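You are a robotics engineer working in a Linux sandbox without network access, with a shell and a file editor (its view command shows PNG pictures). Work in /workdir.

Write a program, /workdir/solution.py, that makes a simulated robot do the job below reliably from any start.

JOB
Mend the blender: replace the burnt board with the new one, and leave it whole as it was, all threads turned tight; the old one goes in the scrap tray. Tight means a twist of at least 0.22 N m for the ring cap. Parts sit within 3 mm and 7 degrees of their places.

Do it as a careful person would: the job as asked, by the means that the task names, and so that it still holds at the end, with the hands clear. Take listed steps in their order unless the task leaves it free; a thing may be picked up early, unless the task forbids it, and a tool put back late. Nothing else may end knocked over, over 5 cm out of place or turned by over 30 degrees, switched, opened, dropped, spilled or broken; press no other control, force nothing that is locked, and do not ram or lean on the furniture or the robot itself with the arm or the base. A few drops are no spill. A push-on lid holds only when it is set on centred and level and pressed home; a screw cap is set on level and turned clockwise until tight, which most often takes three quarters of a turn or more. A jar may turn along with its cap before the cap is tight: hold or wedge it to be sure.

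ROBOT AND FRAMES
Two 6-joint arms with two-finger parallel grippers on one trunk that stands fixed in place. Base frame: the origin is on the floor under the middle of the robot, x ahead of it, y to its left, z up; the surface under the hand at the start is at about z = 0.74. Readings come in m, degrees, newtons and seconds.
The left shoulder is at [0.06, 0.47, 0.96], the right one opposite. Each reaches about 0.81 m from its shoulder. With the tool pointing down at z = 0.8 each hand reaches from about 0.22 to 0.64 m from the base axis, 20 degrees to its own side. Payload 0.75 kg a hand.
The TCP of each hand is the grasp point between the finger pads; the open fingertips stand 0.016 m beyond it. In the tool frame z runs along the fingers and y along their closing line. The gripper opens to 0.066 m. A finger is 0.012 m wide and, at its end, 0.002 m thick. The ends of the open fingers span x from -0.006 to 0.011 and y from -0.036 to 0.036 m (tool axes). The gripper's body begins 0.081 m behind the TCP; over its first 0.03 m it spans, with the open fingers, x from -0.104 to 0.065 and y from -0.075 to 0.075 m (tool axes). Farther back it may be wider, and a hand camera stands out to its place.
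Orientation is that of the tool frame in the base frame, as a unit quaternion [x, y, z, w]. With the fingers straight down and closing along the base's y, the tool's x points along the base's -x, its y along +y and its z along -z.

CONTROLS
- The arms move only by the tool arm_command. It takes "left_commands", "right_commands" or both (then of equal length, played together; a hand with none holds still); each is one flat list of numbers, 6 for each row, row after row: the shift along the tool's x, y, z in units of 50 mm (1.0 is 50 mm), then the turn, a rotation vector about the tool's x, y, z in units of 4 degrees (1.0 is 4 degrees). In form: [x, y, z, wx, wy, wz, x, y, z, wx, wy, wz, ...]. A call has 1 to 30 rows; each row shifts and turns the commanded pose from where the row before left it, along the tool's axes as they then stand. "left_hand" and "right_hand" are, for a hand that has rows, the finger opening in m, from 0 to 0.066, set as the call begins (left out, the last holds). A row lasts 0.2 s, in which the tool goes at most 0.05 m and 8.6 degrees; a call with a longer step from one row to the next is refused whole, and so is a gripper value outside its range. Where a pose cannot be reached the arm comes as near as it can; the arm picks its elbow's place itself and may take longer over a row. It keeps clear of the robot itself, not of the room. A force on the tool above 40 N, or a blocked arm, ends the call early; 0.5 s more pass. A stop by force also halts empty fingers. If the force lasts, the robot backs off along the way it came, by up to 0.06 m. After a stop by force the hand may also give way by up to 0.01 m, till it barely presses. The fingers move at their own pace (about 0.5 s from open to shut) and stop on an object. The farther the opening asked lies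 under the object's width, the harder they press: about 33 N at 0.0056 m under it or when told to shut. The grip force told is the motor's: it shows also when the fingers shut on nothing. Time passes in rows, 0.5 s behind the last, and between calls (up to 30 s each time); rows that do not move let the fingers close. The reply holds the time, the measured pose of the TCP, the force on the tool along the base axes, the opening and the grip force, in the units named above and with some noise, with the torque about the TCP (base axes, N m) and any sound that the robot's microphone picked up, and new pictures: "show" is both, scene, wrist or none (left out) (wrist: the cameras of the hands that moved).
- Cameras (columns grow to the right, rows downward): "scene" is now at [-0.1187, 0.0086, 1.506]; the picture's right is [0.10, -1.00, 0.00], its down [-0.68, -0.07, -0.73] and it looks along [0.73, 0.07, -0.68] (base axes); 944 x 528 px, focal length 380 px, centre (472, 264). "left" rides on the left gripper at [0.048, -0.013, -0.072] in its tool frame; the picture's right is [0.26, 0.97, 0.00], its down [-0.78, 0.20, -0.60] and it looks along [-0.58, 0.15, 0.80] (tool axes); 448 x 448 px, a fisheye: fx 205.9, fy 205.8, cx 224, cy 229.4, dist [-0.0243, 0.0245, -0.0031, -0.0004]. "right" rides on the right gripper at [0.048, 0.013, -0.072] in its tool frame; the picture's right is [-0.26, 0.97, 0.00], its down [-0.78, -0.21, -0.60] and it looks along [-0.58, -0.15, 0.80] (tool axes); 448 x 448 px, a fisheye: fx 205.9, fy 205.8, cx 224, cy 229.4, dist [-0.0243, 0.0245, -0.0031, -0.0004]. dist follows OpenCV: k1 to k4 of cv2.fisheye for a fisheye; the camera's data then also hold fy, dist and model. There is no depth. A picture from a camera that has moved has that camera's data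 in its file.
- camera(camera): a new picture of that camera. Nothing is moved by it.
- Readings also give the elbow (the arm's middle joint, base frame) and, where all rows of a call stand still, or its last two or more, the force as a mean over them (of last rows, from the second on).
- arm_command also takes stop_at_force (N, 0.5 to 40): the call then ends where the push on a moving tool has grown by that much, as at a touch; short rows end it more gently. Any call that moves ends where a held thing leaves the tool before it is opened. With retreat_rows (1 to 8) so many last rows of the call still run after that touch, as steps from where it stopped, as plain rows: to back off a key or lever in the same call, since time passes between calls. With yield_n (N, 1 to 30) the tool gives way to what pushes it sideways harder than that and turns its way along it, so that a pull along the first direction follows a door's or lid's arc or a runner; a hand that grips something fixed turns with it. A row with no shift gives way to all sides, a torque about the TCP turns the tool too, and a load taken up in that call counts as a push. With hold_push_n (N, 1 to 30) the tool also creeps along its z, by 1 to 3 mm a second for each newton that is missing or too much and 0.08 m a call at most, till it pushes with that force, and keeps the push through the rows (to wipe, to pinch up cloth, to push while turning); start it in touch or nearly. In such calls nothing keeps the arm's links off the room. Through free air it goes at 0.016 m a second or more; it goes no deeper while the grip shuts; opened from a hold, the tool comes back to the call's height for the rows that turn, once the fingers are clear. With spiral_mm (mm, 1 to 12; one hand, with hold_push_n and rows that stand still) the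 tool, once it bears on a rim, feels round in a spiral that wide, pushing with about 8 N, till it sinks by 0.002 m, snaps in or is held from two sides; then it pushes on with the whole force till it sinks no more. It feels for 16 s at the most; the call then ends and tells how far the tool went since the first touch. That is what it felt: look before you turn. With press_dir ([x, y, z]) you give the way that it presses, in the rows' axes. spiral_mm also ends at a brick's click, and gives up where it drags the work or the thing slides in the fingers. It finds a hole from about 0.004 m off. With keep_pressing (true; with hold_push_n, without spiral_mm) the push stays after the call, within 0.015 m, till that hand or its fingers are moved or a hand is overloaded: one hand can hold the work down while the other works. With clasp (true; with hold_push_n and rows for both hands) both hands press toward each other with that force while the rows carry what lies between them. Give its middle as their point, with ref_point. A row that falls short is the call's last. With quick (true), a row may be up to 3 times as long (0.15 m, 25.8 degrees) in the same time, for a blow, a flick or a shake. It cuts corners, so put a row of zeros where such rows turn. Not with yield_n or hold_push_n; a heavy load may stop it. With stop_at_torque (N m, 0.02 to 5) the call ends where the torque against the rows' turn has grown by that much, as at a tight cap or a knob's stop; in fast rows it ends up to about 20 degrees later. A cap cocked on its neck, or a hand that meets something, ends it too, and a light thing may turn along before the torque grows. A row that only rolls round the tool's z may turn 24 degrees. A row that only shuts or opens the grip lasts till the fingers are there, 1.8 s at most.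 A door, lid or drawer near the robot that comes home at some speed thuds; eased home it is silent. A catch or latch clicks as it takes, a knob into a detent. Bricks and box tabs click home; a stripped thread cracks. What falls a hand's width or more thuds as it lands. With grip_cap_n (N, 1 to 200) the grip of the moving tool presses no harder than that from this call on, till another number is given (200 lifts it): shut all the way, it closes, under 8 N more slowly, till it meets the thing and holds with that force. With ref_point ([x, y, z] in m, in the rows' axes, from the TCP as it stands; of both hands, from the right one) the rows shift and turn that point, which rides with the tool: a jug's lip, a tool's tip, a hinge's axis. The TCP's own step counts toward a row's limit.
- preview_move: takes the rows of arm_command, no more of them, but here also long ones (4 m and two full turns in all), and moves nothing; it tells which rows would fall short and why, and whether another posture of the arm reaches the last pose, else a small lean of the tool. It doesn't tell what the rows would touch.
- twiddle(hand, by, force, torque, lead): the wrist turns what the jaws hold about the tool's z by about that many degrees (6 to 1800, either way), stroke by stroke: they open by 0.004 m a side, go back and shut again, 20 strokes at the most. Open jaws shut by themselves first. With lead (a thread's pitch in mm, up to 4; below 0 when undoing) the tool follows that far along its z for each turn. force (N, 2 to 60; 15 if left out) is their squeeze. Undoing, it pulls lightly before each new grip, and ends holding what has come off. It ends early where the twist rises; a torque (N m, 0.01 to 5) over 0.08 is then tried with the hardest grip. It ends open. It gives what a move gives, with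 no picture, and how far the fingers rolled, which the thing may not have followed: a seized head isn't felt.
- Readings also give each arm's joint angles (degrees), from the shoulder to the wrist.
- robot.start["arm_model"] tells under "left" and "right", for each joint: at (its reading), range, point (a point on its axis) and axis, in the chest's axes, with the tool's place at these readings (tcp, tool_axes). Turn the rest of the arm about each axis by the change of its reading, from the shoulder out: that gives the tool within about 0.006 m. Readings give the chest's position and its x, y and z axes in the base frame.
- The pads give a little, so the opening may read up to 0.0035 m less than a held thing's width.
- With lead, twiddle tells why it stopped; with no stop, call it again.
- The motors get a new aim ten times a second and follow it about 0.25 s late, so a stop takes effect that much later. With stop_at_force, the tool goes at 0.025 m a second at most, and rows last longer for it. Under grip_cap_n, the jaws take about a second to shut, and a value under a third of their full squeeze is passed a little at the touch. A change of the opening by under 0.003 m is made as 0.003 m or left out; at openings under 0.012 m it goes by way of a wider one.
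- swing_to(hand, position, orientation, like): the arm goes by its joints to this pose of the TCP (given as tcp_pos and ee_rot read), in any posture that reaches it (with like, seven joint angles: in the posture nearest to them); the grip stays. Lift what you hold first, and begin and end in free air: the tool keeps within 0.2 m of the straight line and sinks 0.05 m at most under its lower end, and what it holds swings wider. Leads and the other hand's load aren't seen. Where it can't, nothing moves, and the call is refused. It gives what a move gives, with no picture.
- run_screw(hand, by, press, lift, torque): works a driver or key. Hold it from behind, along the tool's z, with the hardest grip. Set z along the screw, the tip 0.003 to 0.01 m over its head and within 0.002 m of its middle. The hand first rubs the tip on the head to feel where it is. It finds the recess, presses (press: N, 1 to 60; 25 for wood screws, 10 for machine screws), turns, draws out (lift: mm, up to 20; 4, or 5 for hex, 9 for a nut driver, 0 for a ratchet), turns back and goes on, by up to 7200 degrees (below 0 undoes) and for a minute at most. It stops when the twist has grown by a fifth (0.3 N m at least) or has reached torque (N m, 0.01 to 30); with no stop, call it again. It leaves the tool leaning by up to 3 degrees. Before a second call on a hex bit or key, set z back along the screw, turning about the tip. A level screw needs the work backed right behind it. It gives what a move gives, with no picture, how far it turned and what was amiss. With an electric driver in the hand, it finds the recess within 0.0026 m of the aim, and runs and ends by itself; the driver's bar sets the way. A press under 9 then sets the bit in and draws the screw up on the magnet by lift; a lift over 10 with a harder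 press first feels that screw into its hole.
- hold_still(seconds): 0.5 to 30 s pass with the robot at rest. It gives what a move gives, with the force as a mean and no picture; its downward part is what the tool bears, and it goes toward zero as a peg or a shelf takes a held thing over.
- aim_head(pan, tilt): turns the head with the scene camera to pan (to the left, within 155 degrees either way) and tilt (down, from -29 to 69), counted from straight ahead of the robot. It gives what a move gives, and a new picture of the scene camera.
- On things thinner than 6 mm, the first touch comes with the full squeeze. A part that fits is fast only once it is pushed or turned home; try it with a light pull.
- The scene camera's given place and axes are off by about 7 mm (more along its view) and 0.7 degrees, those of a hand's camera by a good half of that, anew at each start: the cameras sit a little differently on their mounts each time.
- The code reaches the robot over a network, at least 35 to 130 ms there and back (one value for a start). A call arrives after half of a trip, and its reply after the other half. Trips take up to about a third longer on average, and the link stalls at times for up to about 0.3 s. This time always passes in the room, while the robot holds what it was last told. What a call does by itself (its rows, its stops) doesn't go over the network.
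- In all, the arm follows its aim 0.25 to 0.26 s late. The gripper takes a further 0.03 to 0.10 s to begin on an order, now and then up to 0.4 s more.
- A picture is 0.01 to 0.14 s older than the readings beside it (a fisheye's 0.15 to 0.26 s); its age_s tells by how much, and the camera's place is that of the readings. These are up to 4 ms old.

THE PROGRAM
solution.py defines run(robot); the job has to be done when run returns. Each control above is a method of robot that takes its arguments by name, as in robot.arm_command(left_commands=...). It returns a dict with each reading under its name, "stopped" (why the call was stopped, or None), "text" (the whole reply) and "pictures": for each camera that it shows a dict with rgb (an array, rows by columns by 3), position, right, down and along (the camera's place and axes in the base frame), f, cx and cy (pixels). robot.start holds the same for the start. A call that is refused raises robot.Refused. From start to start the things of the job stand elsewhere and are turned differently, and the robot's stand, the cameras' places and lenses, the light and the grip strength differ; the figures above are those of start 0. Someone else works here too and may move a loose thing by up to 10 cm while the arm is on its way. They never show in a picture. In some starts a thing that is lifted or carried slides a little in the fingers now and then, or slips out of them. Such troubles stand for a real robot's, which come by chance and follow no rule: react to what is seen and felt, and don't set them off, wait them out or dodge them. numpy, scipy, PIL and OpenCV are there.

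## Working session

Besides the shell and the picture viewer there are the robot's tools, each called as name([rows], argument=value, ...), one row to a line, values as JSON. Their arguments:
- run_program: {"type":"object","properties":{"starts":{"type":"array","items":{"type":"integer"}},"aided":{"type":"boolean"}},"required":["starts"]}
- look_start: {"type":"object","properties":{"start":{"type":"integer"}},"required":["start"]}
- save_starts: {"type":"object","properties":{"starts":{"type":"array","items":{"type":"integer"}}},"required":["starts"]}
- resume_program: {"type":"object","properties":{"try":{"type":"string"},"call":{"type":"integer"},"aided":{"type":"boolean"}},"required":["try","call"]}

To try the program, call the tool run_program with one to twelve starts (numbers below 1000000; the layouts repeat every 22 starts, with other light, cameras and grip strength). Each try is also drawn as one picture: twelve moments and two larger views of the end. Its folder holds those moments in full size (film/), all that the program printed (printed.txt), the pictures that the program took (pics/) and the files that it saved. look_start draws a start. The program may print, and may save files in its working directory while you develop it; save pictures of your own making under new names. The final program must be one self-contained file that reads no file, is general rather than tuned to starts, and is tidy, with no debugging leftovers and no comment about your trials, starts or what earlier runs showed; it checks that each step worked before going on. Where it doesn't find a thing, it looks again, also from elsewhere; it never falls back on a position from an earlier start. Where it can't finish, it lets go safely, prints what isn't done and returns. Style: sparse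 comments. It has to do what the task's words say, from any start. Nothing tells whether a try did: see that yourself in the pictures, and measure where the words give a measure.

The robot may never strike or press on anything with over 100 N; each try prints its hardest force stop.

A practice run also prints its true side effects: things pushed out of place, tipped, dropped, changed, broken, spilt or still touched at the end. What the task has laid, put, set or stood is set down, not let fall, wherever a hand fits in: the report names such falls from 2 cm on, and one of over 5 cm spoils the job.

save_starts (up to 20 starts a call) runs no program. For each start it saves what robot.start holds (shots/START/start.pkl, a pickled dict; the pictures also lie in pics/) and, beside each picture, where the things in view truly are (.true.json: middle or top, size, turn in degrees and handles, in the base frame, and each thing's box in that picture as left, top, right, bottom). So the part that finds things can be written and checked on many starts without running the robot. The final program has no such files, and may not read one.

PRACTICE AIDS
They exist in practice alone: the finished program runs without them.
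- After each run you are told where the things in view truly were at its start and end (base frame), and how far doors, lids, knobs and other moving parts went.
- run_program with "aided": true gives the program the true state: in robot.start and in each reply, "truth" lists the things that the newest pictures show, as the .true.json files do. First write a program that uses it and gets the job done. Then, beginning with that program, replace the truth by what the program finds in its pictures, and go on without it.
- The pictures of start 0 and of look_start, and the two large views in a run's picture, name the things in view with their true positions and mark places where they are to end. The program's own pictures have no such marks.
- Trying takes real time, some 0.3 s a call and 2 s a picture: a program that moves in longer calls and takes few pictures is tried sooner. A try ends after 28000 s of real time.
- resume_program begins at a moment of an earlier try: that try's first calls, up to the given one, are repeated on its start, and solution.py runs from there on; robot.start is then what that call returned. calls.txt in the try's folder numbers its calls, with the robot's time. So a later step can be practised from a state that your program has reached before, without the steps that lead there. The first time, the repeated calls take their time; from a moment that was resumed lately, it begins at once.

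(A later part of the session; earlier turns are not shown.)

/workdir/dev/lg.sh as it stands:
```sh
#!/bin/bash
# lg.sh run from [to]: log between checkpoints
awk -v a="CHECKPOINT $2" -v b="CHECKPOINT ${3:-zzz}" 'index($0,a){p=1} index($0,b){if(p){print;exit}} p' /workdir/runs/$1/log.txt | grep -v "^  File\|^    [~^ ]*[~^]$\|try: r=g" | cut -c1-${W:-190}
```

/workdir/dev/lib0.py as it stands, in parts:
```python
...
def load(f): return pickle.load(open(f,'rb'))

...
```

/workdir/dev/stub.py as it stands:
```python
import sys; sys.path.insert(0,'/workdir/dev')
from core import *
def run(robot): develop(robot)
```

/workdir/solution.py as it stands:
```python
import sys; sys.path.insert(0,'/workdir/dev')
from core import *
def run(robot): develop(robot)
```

resume_program(try="058_start4", call=878, aided=true)

```text
start 4: the program ran to its end; ended at 1981 s after 142 calls; force stops 0; side effects: none; picture: runs/063_start4/film.png
truly, at the start (base frame, m): new board middle [0.637, 0.351, 0.75], turned -114.0 degrees; handle shell middle [0.52, 0.17, 0.903], turned -90.0 degrees; ring cap middle [0.52, 0.17, 0.947], turned -90.0 degrees; top knob middle [0.52, 0.17, 0.96], turned -90.0 degrees; scrap tray top [0.56, -0.13, 0.744], turned -90.0 degrees; blender body middle [0.52, 0.17, 0.854], turned -90.0 degrees
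truly, at the end (base frame, m): handle shell middle [0.52, 0.17, 0.903], turned -95.0 degrees; ring cap middle [0.52, 0.17, 0.947], turned 155.0 degrees; top knob middle [0.517, 0.578, 0.746], turned -44.0 degrees; burnt board middle [0.565, -0.126, 0.749], turned -116.0 degrees; scrap tray top [0.56, -0.13, 0.744], turned -90.0 degrees
resuming ('059_start4', 'fit_knob')
6:0.03(161,-92,-87) 12:0.09(167,-91,-87) 18:0.08(173,-91,-87) 24:0.04(179,-91,-87) 30:0.00(-175,-91,-87) 36:0.07(-169,-91,-87) 42:0.08(-163,-91,-87) 48:0.05(-158,-91,-87) 54:0.13(-152,-91,-87) 60:0.08(-146,-91,-87) 26.7 0.0504 z -2.3 heard: pop
57:-0.07(-149,-94,-90) 54:-0.07(-152,-95,-91) 51:-0.07(-155,-95,-91) 48:-0.13(-158,-95,-91) 45:-0.01(-161,-96,-91) 42:-0.07(-164,-96,-91) 39:-0.05(-167,-96,-92) 36:-0.03(-170,-96,-92) 33:-0.06(-173,-96,-92) 30:-0.10(-176,-96,-92) 27:-0.05(-179,-96,-92) 24:-0.06(178,-97,-92) 21:-0.10(175,-97,-92) 18:-0.06(172,-97,-92) 15:-0.06(169,-97,-93) 12:-0.03(165,-97,-93) 9:-0.07(163,-97,-93) 6:-0.13(160,-98,-93) 3:-0.18(157,-98,-93) 0:-0.51(155,-98,-94) -3:-0.69(155,-98,-94) -6:-0.62(155,-98,-94) -9:-0.49(155,-98,-94) -12:-0.43(155,-98,-93) 27.1 0.0507 z -2.5 heard: pop
-40:0.13(175,-92,-87) -20:0.02(-165,-92,-87) 0:0.09(-145,-91,-87) 20:0.07(-126,-91,-87) 40:0.07(-106,-91,-87) 60:0.11(-86,-91,-87) 27.1 0.0504 z -3.8 heard: pop
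-20:0.10(-47,-90,-87) 20:0.04(-7,-90,-87) 60:0.03(33,-89,-87) 26.4 0.0504 z -5.2 heard: pop
30:-0.06(3,-92,-90) 0:-0.09(-27,-93,-91) -30:-0.06(-58,-95,-93) -60:-0.04(-88,-95,-93) 26.1 0.0498 z -0.7 heard: pop
40:-0.02(-108,-95,-93) 20:-0.02(-128,-95,-93) 0:-0.03(-148,-95,-93) -20:-0.02(-168,-95,-93) 26.8 0.0501 z -4.0 heard: pop
57:-0.06(-171,-95,-93) 54:-0.06(-174,-95,-93) 51:-0.05(-177,-95,-93) 48:-0.06(-180,-95,-93) 45:-0.08(177,-95,-93) 42:-0.08(174,-95,-93) 39:-0.05(171,-95,-93) 36:-0.06(168,-95,-93) 33:-0.05(165,-95,-93) 30:-0.10(162,-95,-93) 27:-0.18(160,-95,-93) 24:-0.21(157,-95,-93) 21:-0.47(155,-96,-93) 18:-0.40(155,-96,-93) 15:-0.35(155,-96,-93) 12:-0.30(155,-95,-93) 9:-0.31(155,-96,-93) 6:-0.59(155,-96,-94) 3:-0.76(155,-96,-94) 0:-0.76(155,-96,-94) 24.6 0.0498 z -1.3 heard: pop
DONE 1981.2 1020 3
```

```bash
cd /workdir; cp dev/stub.py solution.py; for r in 058 060; do echo "--- $r"; W=150 bash dev/lg.sh ${r}_start4 fit_ring fit_knob | grep -v "search\|travel\|^find\|inspect [a-z]\|glance [a-z]\|pic \|refine" | awk '/^seat ring/{p=1} p{print; if(/^wind/){n++; if(n>=3) exit}}'; done; python - <<'E'
import pickle,glob
d=pickle.load(open(sorted(glob.glob('runs/058_start4/p*inspect-ring.pkl'))[-1],'rb'))
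for t in d['truth']: print(t)
E
```

```text
--- 058
seat ring cap grasp (-0.5 -0.5 -4.6)
  line -> l (526.4 169.8 987.0) err (1.1 -0.7 -1.0) F [-1.6, 0.5, 1.4] Tz 0.03
  line -> l (526.4 169.8 987.0) err (0.2 -0.5 1.0) F [-13.0, 8.7, -4.4] Tz 0.04
  lower (526.0 170.1 963.0)
    line -> l (526.5 169.8 985.1) err (0.5 -0.1 0.4) F [-6.5, 3.6, -0.6] Tz -0.02
    line -> l (526.0 170.1 982.1) err (0.4 0.7 -0.1) F [16.0, -9.8, 3.4] Tz -0.04
    line -> l (526.0 170.1 979.0) err (-0.6 0.1 -0.3) F [16.0, -10.0, 2.3] Tz -0.03
    line -> l (526.0 170.1 975.7) err (-0.9 0.5 -0.2) F [16.0, -9.4, 2.9] Tz -0.02
    line -> l (525.9 170.1 972.5) err (-1.0 0.5 -0.9) F [14.5, -9.2, 2.1] Tz 0.02
    line -> l (525.9 170.2 968.6) err (0.3 -0.2 2.0) F [10.8, -8.0, 2.4] Tz 0.02
    line -> l (525.8 170.2 965.6) err (0.4 -0.0 1.1) F [11.7, -7.3, 2.3] Tz -0.03
    line -> l (525.8 170.2 962.6) err (-0.2 0.3 0.5) F [11.4, -6.6, 2.7] Tz -0.04
    line -> l (525.8 170.2 959.6) err (1.1 0.5 3.3) F [11.5, -7.6, 4.1] Tz -0.03
    line -> l (525.7 170.3 956.6) err (0.8 0.8 6.3) F [11.7, -6.5, 8.3] Tz -0.04
  lower -> (-0.1)
seat -> None ring cap (524.1 170.8 986.6)[yaw -32.5 z [-0.2  0.1 89.8]] TRUE [0.52, 0.171, 0.951] yaw 176.0 tilt 0 z [0.945, 0.957] grasp (-0.5 -0.5 -
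let_go ring cap grasp (-0.5 -0.5 -4.6)
  grip -> l (0.06559999999999999,) 0.0655 0.2N
let_go -> None ring cap (525.1 171.3 955.7)[yaw -32.6 z [ 0.  0. 90.]] TRUE [0.52, 0.17, 0.951] yaw 176.0 tilt 0 z [0.945, 0.957]
    grip -> l (0.066,) 0.0655 0.0N
  inspect -> True ring cap (525.5 171.9 955.9)[yaw -32.6 z [-0.2 -0.  89.8]] TRUE [0.52, 0.17, 0.951] yaw 176.0 tilt 0 z [0.945, 0.957]
take ring cap (525.5 171.9 955.9)[yaw -32.6 z [ 0.  0. 90.]] TRUE [0.52, 0.17, 0.951] yaw 176.0 tilt 0 z [0.945, 0.957]
  grip -> l (0.066,) 0.0655 0.1N
  line -> l (526.5 171.2 994.8) err (-1.1 -0.3 -3.8) F [9.7, -6.6, 4.0] Tz -0.04
  glance -> None ring cap (525.9 172.0 956.1)[yaw -32.6 z [-0.  -0.1 89.9]] TRUE [0.52, 0.17, 0.951] yaw 176.0 tilt 0 z [0.945, 0.957]
  line -> l (527.6 170.9 981.0) err (-1.3 -1.0 2.8) F [-10.0, 4.9, -1.8] Tz 0.01
  line -> l (527.6 170.9 981.0) err (-0.1 -1.4 2.7) F [-3.0, 1.8, 1.5] Tz 0.00
  line -> l (527.6 170.9 981.0) err (-0.3 0.4 2.1) F [-9.3, 5.3, -2.4] Tz 0.03
  lower (527.6 170.9 963.0)
    line -> l (527.6 170.9 980.1) err (1.6 -0.5 -1.2) F [-12.3, 8.6, -3.3] Tz -0.03
    line -> l (527.8 170.8 975.8) err (0.4 0.5 -2.2) F [-7.6, 5.7, -2.2] Tz -0.03
    line -> l (528.1 170.7 970.6) err (-0.4 0.7 0.3) F [1.6, -1.1, 2.2] Tz -0.03
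    line -> l (528.1 170.6 967.6) err (-0.6 1.3 -2.7) F [4.1, -2.2, 4.5] Tz 0.00
    line -> l (528.0 170.7 963.0) err (-0.2 0.4 1.6) F [-3.9, 3.0, 1.3] Tz -0.04
    line -> l (527.6 170.9 963.0) err (1.6 -0.7 0.5) F [16.1, -9.8, 2.5] Tz -0.04
  lower -> (0.5)
  grip -> l (0,) 0.0493 27.2N
take -> None ring cap (525.9 172.0 956.1)[yaw -32.6 z [-0.  -0.1 89.9]] TRUE [0.52, 0.171, 0.952] yaw 176.0 tilt 0 z [0.946, 0.958]
wind -> 0 -15 off (1.5 -1.8 1.6) F [-0.6, -1.2, 6.2] Tz 0.05 T6 -0.04 lag6 0.4 w 0.0493
wind -> -15 -30 off (-0.1 -1.0 1.9) F [-13.5, 5.9, -0.1] Tz 0.08 T6 -0.05 lag6 0.3 w 0.0493
wind -> -30 -45 off (-0.4 -1.8 1.7) F [-14.6, 6.7, -0.2] Tz 0.08 T6 -0.05 lag6 0.8 w 0.0493
--- 060
seat ring cap grasp (-0.3 -0.4 -4.4)
  line -> l (526.6 169.8 987.2) err (0.7 -0.6 1.9) F [6.0, -4.4, 3.0] Tz 0.04
  line -> l (526.4 169.9 987.2) err (0.2 0.0 -1.7) F [7.8, -5.8, 3.3] Tz 0.04
  lower (526.1 170.1 963.2)
    line -> l (526.5 169.9 982.5) err (-0.0 -0.2 3.0) F [1.0, 0.8, 0.4] Tz 0.01
    line -> l (526.6 169.8 979.5) err (-0.5 -0.8 2.1) F [7.0, -3.9, 3.2] Tz 0.00
    line -> l (526.6 169.8 976.5) err (-0.2 0.0 -1.8) F [8.2, -5.7, 3.5] Tz 0.01
    line -> l (526.6 169.8 971.7) err (-0.3 -0.2 0.3) F [-1.4, 0.9, 2.1] Tz 0.04
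    line -> l (526.6 169.8 968.7) err (0.6 -0.5 1.4) F [-0.5, 0.9, 2.3] Tz 0.00
    line -> l (526.6 169.8 965.6) err (0.9 0.1 -2.7) F [6.2, -4.7, 10.5] Tz -0.01
    line -> l (526.7 169.8 959.9) err (1.7 -0.4 3.2) F [0.4, 0.4, 9.9] Tz -0.03
  lower -> (-0.1)
seat -> None ring cap (524.7 170.2 988.0)[yaw -32.6 z [-0.5 -0.1 89.5]] TRUE [0.521, 0.169, 0.951] yaw 176.0 tilt 0 z [0.945, 0.957] grasp (-0.3 -0.4 
let_go ring cap grasp (-0.3 -0.4 -4.4)
  grip -> l (0.0653,) 0.0655 0.1N
let_go -> None ring cap (525.1 171.3 955.7)[yaw -32.6 z [ 0.  0. 90.]] TRUE [0.52, 0.17, 0.951] yaw 176.0 tilt 0 z [0.945, 0.957]
    grip -> l (0.066,) 0.0655 0.1N
  inspect -> True ring cap (525.4 171.9 956.3)[yaw -32.6 z [-0.3  0.  89.7]] TRUE [0.52, 0.17, 0.951] yaw 176.0 tilt 0 z [0.945, 0.957]
take ring cap (525.4 171.9 956.3)[yaw -32.6 z [ 0.  0. 90.]] TRUE [0.52, 0.17, 0.951] yaw 176.0 tilt 0 z [0.945, 0.957]
  grip -> l (0.066,) 0.0655 0.1N
  line -> l (527.0 170.9 995.1) err (0.3 -1.8 -1.2) F [1.7, -1.8, 4.2] Tz -0.06
  glance -> None ring cap (525.6 172.1 956.2)[yaw -32.6 z [-0.1 -0.  89.9]] TRUE [0.52, 0.17, 0.951] yaw 176.0 tilt 0 z [0.945, 0.957]
  line -> l (527.3 171.1 981.1) err (0.1 -0.8 -1.3) F [15.6, -10.4, 3.5] Tz -0.01
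  lower (527.3 171.1 963.1)
    line -> l (527.3 171.1 976.7) err (-0.7 -0.5 -0.5) F [13.9, -8.6, 2.0] Tz 0.02
    line -> l (527.3 171.1 973.2) err (-0.9 0.9 -0.4) F [15.0, -10.0, 3.0] Tz 0.04
    line -> l (527.2 171.1 969.9) err (-0.5 0.8 0.7) F [13.5, -8.3, 2.3] Tz -0.03
    line -> l (527.2 171.2 966.9) err (-0.5 0.6 -0.0) F [13.7, -8.3, 3.3] Tz 0.01
    line -> l (527.2 171.2 963.9) err (-0.2 0.8 0.8) F [15.1, -8.2, 1.2] Tz 0.00
    line -> l (527.2 171.2 963.1) err (0.3 0.3 1.9) F [8.2, -5.8, 1.5] Tz -0.02
    line -> l (527.2 171.2 963.1) err (0.3 0.1 2.2) F [5.1, -2.4, 0.1] Tz 0.03
    line -> l (527.2 171.2 963.1) err (0.5 -0.2 2.3) F [10.8, -6.9, 2.1] Tz 0.01
    line -> l (527.2 171.2 963.1) err (-0.4 0.1 -3.0) F [14.1, -9.6, 1.8] Tz -0.02
  lower -> (-3.0)
  grip -> l (0,) 0.0493 27.1N
take -> None ring cap (525.6 172.1 956.2)[yaw -32.6 z [-0.1 -0.  89.9]] TRUE [0.52, 0.171, 0.951] yaw 176.0 tilt 0 z [0.945, 0.957]
wind ->  yaw 156.0 tiltyaw -89.0 tilt 0 -20 off (0.3 -0.5 -2.6) F [-8.7, 4.9, -0.1] Tz 0.04 T6 -0.03 lag6 0.1 w 0.0493
wind ->  yaw 136.0 tiltyaw -90.0 tilt -20 -40 off (-0.2 -0.8 -3.6) F [1.0, -1.8, 4.6] Tz 0.00 T6 -0.03 lag6 0.4 w 0.0493
wind ->  yaw 116.0 tiltyaw -91.0 tilt -40 -60 off (-0.4 -0.2 -3.3) F [-15.9, 6.2, -0.3] Tz 0.11 T6 -0.07 lag6 0.1 w 0.0493
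{'name': 'new board', 'centre': [0.509, 0.17, 0.899], 'size': [0.03, 0.01, 0.052], 'yaw': -93.0, 'tilt': 2, 'foot_top_z': [0.873, 0.925]}
{'name': 'handle shell', 'centre': [0.52, 0.17, 0.903], 'size': [0.056, 0.055, 0.075], 'yaw': -98.0, 'tilt': 0, 'foot_top_z': [0.866, 0.941]}
{'name': 'ring cap', 'centre': [0.52, 0.17, 0.947], 'size': [0.05, 0.05, 0.012], 'yaw': 155.0, 'tilt': 0, 'foot_top_z': [0.941, 0.953]}
{'name': 'top knob', 'centre': [0.517, 0.578, 0.746], 'size': [0.038, 0.038, 0.013], 'yaw': -44.0, 'tilt': 0, 'foot_top_z': [0.74, 0.753]}
{'name': 'burnt board', 'centre': [0.565, -0.126, 0.749], 'size': [0.03, 0.01, 0.052], 'yaw': -116.0, 'tilt': 90, 'foot_top_z': [0.744, 0.754]}
{'name': 'scrap tray', 'top': [0.56, -0.13, 0.744], 'size': [0.15, 0.11], 'yaw': -90.0}
{'name': 'blender body', 'centre': [0.52, 0.17, 0.854], 'size': [0.057, 0.057, 0.217], 'yaw': -93.0, 'tilt': 0, 'foot_top_z': [0.746, 0.963]}
{'name': 'leaflet', 'centre': [0.778, 0.064, 0.873], 'size': [0.42, 0.193, 0.265], 'yaw': -85.0, 'tilt': 0, 'foot_top_z': [0.74, 1.005]}
{'name': 'board block', 'centre': [0.645, 0.352, 0.748], 'size': [0.07, 0.044, 0.017], 'yaw': -104.0, 'tilt': 0, 'foot_top_z': [0.74, 0.757]}
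{'name': 'scrap tray', 'centre': [0.56, -0.13, 0.757], 'size': [0.16, 0.12, 0.035], 'yaw': -90.0, 'tilt': 0, 'foot_top_z': [0.74, 0.775]}
```

```bash
cd /workdir && wc -l src/*.py && cat dev/core.py && cat dev/ed.py && cat dev/lg.sh
```

```text
   84 src/10_geom.py
  312 src/20_arm.py
  168 src/30_sight.py
  115 src/35_things.py
   87 src/40_calib.py
  249 src/50_bench.py
  532 src/60_job.py
 1547 total
import os,glob,pickle,sys,time,traceback,functools
for f in sorted(glob.glob('/workdir/src/*.py')): exec(compile(open(f).read(),f,'exec'))
np.set_printoptions(precision=4, suppress=True, linewidth=200)
VERB=[0];COUNT=[0];TAG=[''];LOG=[None];DEPTH=[0];JOB=[None]
def log(*a):
    if LOG[0]: print('  '*DEPTH[0]+' '.join(str(x) for x in a),file=LOG[0],flush=True)
def mm(v): return '('+' '.join('%.1f'%(x*1e3) for x in np.ravel(v))+')'
def ang(R): return '[yaw %.1f z %s]'%(bearing(R[:,0]) if abs(R[2,0])<.7 else bearing(R[:,2]),np.degrees(np.arcsin(R[2].clip(-1,1))).round(1))
TRUE={'knob':'top knob','shell':'handle shell','open body':'blender body','blender':'blender body'}
def truth(r,name):
    for t in r.get('truth') or []:
        if t['name']==TRUE.get(name,name) and 'centre' in t: return t
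def tr(thing):
    t=truth(JOB[0].left.readings,thing.name)
    return '' if not t else 'TRUE %s yaw %s tilt %s z %s'%(t['centre'],t['yaw'],t['tilt'],t['foot_top_z'])
def say(thing): return thing.name+(' ?' if thing.p is None else ' '+mm(thing.p)+ang(thing.R))+' '+tr(thing)
def dump(shot,readings,tag):
    a=shot.arm;j=JOB[0]
    d=dict(pic=shot.lens,cam=a.side if a else 'scene',tag=tag,truth=readings.get('truth'),read={k:v for k,v in readings.items() if k not in('pictures','text','truth')},cal=a and (a.offset.copy(),a.shift.copy(),a.eye),
           things=j and {t.name:(t.p,t.R,t.grasp if t.arm else None) for t in j.things})
    pickle.dump(d,open(f'p{COUNT[0]:03d}_{d["cam"]}_{tag}.pkl','wb'));shot.name=COUNT[0];COUNT[0]+=1
_look=Arm.look
def look(self):
    s=_look(self);f=sys._getframe(1)
    while f.f_code.co_name in('wrapper','look'): f=f.f_back
    t=f.f_locals.get('thing') or f.f_locals.get('part');dump(s,self.readings,f.f_code.co_name.strip('<>').replace('_','')+('-'+t.name.split()[0] if t else ''));log('pic',s.name);return s
Arm.look=look
def traced(cls,name,before=None,after=None):
    g=getattr(cls,name)
    def wrapper(self,*a,**k):
        if before: log(name,before(self,*a,**k))
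        DEPTH[0]+=bool(before)
        try: r=g(self,*a,**k)
        finally: DEPTH[0]-=bool(before)
        if after: log(name,'->',after(self,r,*a,**k))
        return r
    wrapper.__name__=name;setattr(cls,name,wrapper)
def instrument():
    F=lambda s:'F %s Tz %.2f'%(s.read('wrist_force'),s.read('wrist_torque')[2])
    traced(Arm,'line',after=lambda s,r,p,*a,**k:s.side[0]+' '+mm(p)+' err '+mm(r)+' '+F(s)+(' lag %s'%(np.degrees(s.joints()-s.command).round(2)) if VERB[0] else ''))
    traced(Arm,'lower',lambda s,p,*a,**k:mm(p),lambda s,r,*a,**k:mm(r))
    traced(Arm,'grip',after=lambda s,r,*a,**k:'%s %s %.4f %sN'%(s.side[0],a,r,s.read('grip_force')))
    traced(Arm,'travel',after=lambda s,r,p,*a,**k:s.side[0]+' '+mm(p)+' err '+mm(s.pose()[0]-p)+' q '+str(np.degrees(s.joints()).round()))
    traced(Job,'wind',after=lambda s,r,g,a,b,*x,**k:tr(s.ring)[25:40]+tr(s.shell)[25:40]+'%d %d off %s '%(a,b,mm(s.left.pose()[0]+s.left.pose()[1]@PAD-s.ring.p-g[0]))+F(s.left)+' T6 %.2f'%(s.left.read('wrist_torque')@s.left.pose()[1][:,2])+' lag6 %.1f w %.4f'%(np.degrees(s.left.joints()-s.left.command)[5],s.left.read('grip_width')))
    for n in 'inspect glance take close_on'.split():
        if hasattr(Job,n): traced(Job,n,lambda s,a,t,*x,**k:say(t),lambda s,r,a,t,*x,**k:'%s %s'%(r,say(t)))
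    for n in 'find check_hold put seat pull_off let_go'.split():
        if hasattr(Job,n): traced(Job,n,lambda s,t,*x,**k:t.name+(' grasp '+mm(t.grasp[0]) if t.arm else ''),lambda s,r,t,*x,**k:'%s %s'%('' if isinstance(r,Shot) else r,say(t))+(' grasp '+mm(t.grasp[0]) if t.arm else ''))
    for n in('refine','search','calibrate'):
        def w(*a,_g=globals()[n],_n=n,**k):
            r=_g(*a,**k)
            if _n=='refine': log('refine %.2f'%r[0],'moved',mm(r[1]-a[2]),np.degrees(rotvec(a[3].T@r[2])).round(1))
            elif _n=='search': log('search',[('%.2f'%x[0],mm(x[1]),round(bearing(x[2][:,0]))) for x in r])
            else: log('calibrate',np.degrees(a[0].offset).round(1),mm(a[0].shift),mm(a[0].eye[0]),len(r))
            return r
        globals()[n]=w
class Proxy:
    def __init__(s,robot,n=0): s.robot,s.n,s.start,s.Refused=robot,n,robot.start,robot.Refused
    def __getattr__(s,k):
        def f(**kw):
            try: r=getattr(s.robot,k)(**kw);s.n+=1
            except s.Refused as e: s.n+=1;log('!! refused',k,str(e)[:200]);raise
            for l in r['text'].splitlines():
                if l.split(':')[0] not in r or l.startswith('heard'): log('!!',l[:300])
            if r.get('stopped'): log('!! stopped',r['stopped'])
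            return r
        return f
def checkpoint(job,robot,name):
    keep=job.close_ups;job.close_ups=[]
    for a in job.arms: a.robot=None
    r=job.left.readings;pics=r.pop('pictures',None)
    pickle.dump((robot.n,job),open(f'ck_{name}.pkl','wb'));log('== CHECKPOINT',name,'call',robot.n,'t',r['t'],'real %.0f'%(time.time()-T0),'cpu %.0f'%time.process_time())
    job.close_ups=keep;r['pictures']=pics
    for a in job.arms: a.robot=robot
T0=time.time()
def develop(robot,resume=None,until=None,extra=None):
    LOG[0]=open('log.txt','w');instrument();robot=Proxy(robot);first=None
    if robot.start['t']>1 and not resume:
        best=[]
        for f in glob.glob('/workdir/runs/*/log.txt'):
            for l in open(f):
                if 'CHECKPOINT' in l: w=l.split();best.append((abs(float(w[6])-robot.start['t']),f.split('/')[-2],w[2]))
        def gap(b):
            r=pickle.load(open('/workdir/runs/%s/ck_%s.pkl'%b[1:],'rb'))[1].left.readings
            return b[0]*.001+sum(norm(np.subtract(r[k],robot.start[k])) for k in('left_tcp_pos','right_tcp_pos'))
        resume=min(sorted(best)[:6],key=gap)[1:];print('resuming',resume)
    if resume:
        robot.n,job=pickle.load(open('/workdir/runs/%s/ck_%s.pkl'%resume,'rb'));first=resume[1];job.left.readings.update(robot.start)
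        for a in job.arms: a.robot=robot
        fresh=Job(type('R',(),dict(start=pickle.load(open('/workdir/shots/0/start.pkl','rb')))))
        for a,b in zip(job.things,fresh.things):
            a.outline,a.rough,a.solid=b.outline,b.rough,b.solid
            for k,v in b.__dict__.items(): a.__dict__.setdefault(k,v)
        for k,v in fresh.__dict__.items(): job.__dict__.setdefault(k,v)
    else: job=Job(robot)
    JOB[0]=job;steps=job.steps();names=[s.__name__ for s in steps]
    try:
        for step in steps[names.index(first) if first else 0:]:
            checkpoint(job,robot,step.__name__)
            if step.__name__==until: break
            if not job.persist(step): raise Trouble('given up')
        if extra: extra(job,robot)
        print('DONE',job.left.readings['t'],robot.n,COUNT[0])
    except Exception as e:
        log(traceback.format_exc());print('FAILED in',step.__name__,repr(e)[:200]);job.left.look()
def loadshots(pats,arms=None,cal=False):
    """shots from saved pictures; arms are shared per side"""
    arms={} if arms is None else arms;out=[]
    for pat in [pats] if isinstance(pats,str) else pats:
        for f in sorted(glob.glob(pat)):
            d=pickle.load(open(f,'rb'));h=d['cam'];a=None
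            if h!='scene':
                r=dict(d['read'],pictures={h:d['pic']})
                if h not in arms: arms[h]=Arm(None,r,h)
                a=arms[h];a.readings=r
                if cal: a.offset,a.shift,a.eye=d['cal']
            s=Shot(d['pic'],a);s.truth=d['truth'];s.name=f;s.things=d.get('things');out.append(s)
    return out
def rect(shot,p,R,w,h,step=.0001):
    G=np.stack(np.meshgrid(np.arange(-w/2,w/2,step),np.arange(h/2,-h/2,-step),[0]),-1)[:,:,0]
    im=cv2.remap(shot.lens['rgb'][...,::-1].copy(),np.float32(shot.project(G@R.T+p)),None,cv2.INTER_CUBIC)
    for k in np.arange(-int(w/.01),int(w/.01)+1)*.005:
        X=int((k+w/2)/step);cv2.line(im,(X,0),(X,8),(0,255,255));cv2.putText(im,'%d'%round(k*1e3),(X-8,20),0,.35,(0,255,255))
    for k in np.arange(-int(h/.01),int(h/.01)+1)*.005:
        Y=int((h/2-k)/step);cv2.line(im,(0,Y),(8,Y),(0,255,255));cv2.putText(im,'%d'%round(k*1e3),(10,Y+4),0,.35,(0,255,255))
    return im
def over(shot,outline,p,R,size=120,px=400,text=''):
    uv=shot.project(placed(outline,p,R)[:,:3]);c=np.median(uv,0);size=max(size,int(np.ptp(uv,axis=0).max()*1.25));size=min(size,440);sc=px/size
    M=np.array([[sc,0,px/2-sc*c[0]],[0,sc,px/2-sc*c[1]]]);im=cv2.warpAffine(shot.lens['rgb'][...,::-1].copy(),M,(px,px),flags=cv2.INTER_CUBIC)
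    for u,ok in zip(uv@M[:,:2].T+M[:,2],shot.shows(uv)): cv2.circle(im,tuple(np.int32(np.clip(u,-999,999)*16)),20,(255,0,255) if ok else (255,255,0),-1,cv2.LINE_AA,4)
    cv2.putText(im,text,(3,14),0,.45,(0,255,255));return im
def sub(f,a,b,n=1):
    s=open(f).read(); assert s.count(a)>=1,(f,a); open(f,'w').write(s.replace(a,b) if n==0 else s.replace(a,b,n))
def swap(f,a,b,new):
    s=open(f).read();i=s.index(a);j=s.index(b,i+1) if b else len(s);open(f,'w').write(s[:i]+new+s[j:])
G='src/10_geom.py';A='src/20_arm.py';S='src/30_sight.py';T='src/35_things.py';C='src/40_calib.py';B='src/50_bench.py';J='src/60_job.py'
#!/bin/bash
# lg.sh run from [to]: log between checkpoints
awk -v a="CHECKPOINT $2" -v b="CHECKPOINT ${3:-zzz}" 'index($0,a){p=1} index($0,b){if(p){print;exit}} p' /workdir/runs/$1/log.txt | grep -v "^  File\|^    [~^ ]*[~^]$\|try: r=g" | cut -c1-${W:-190}
```

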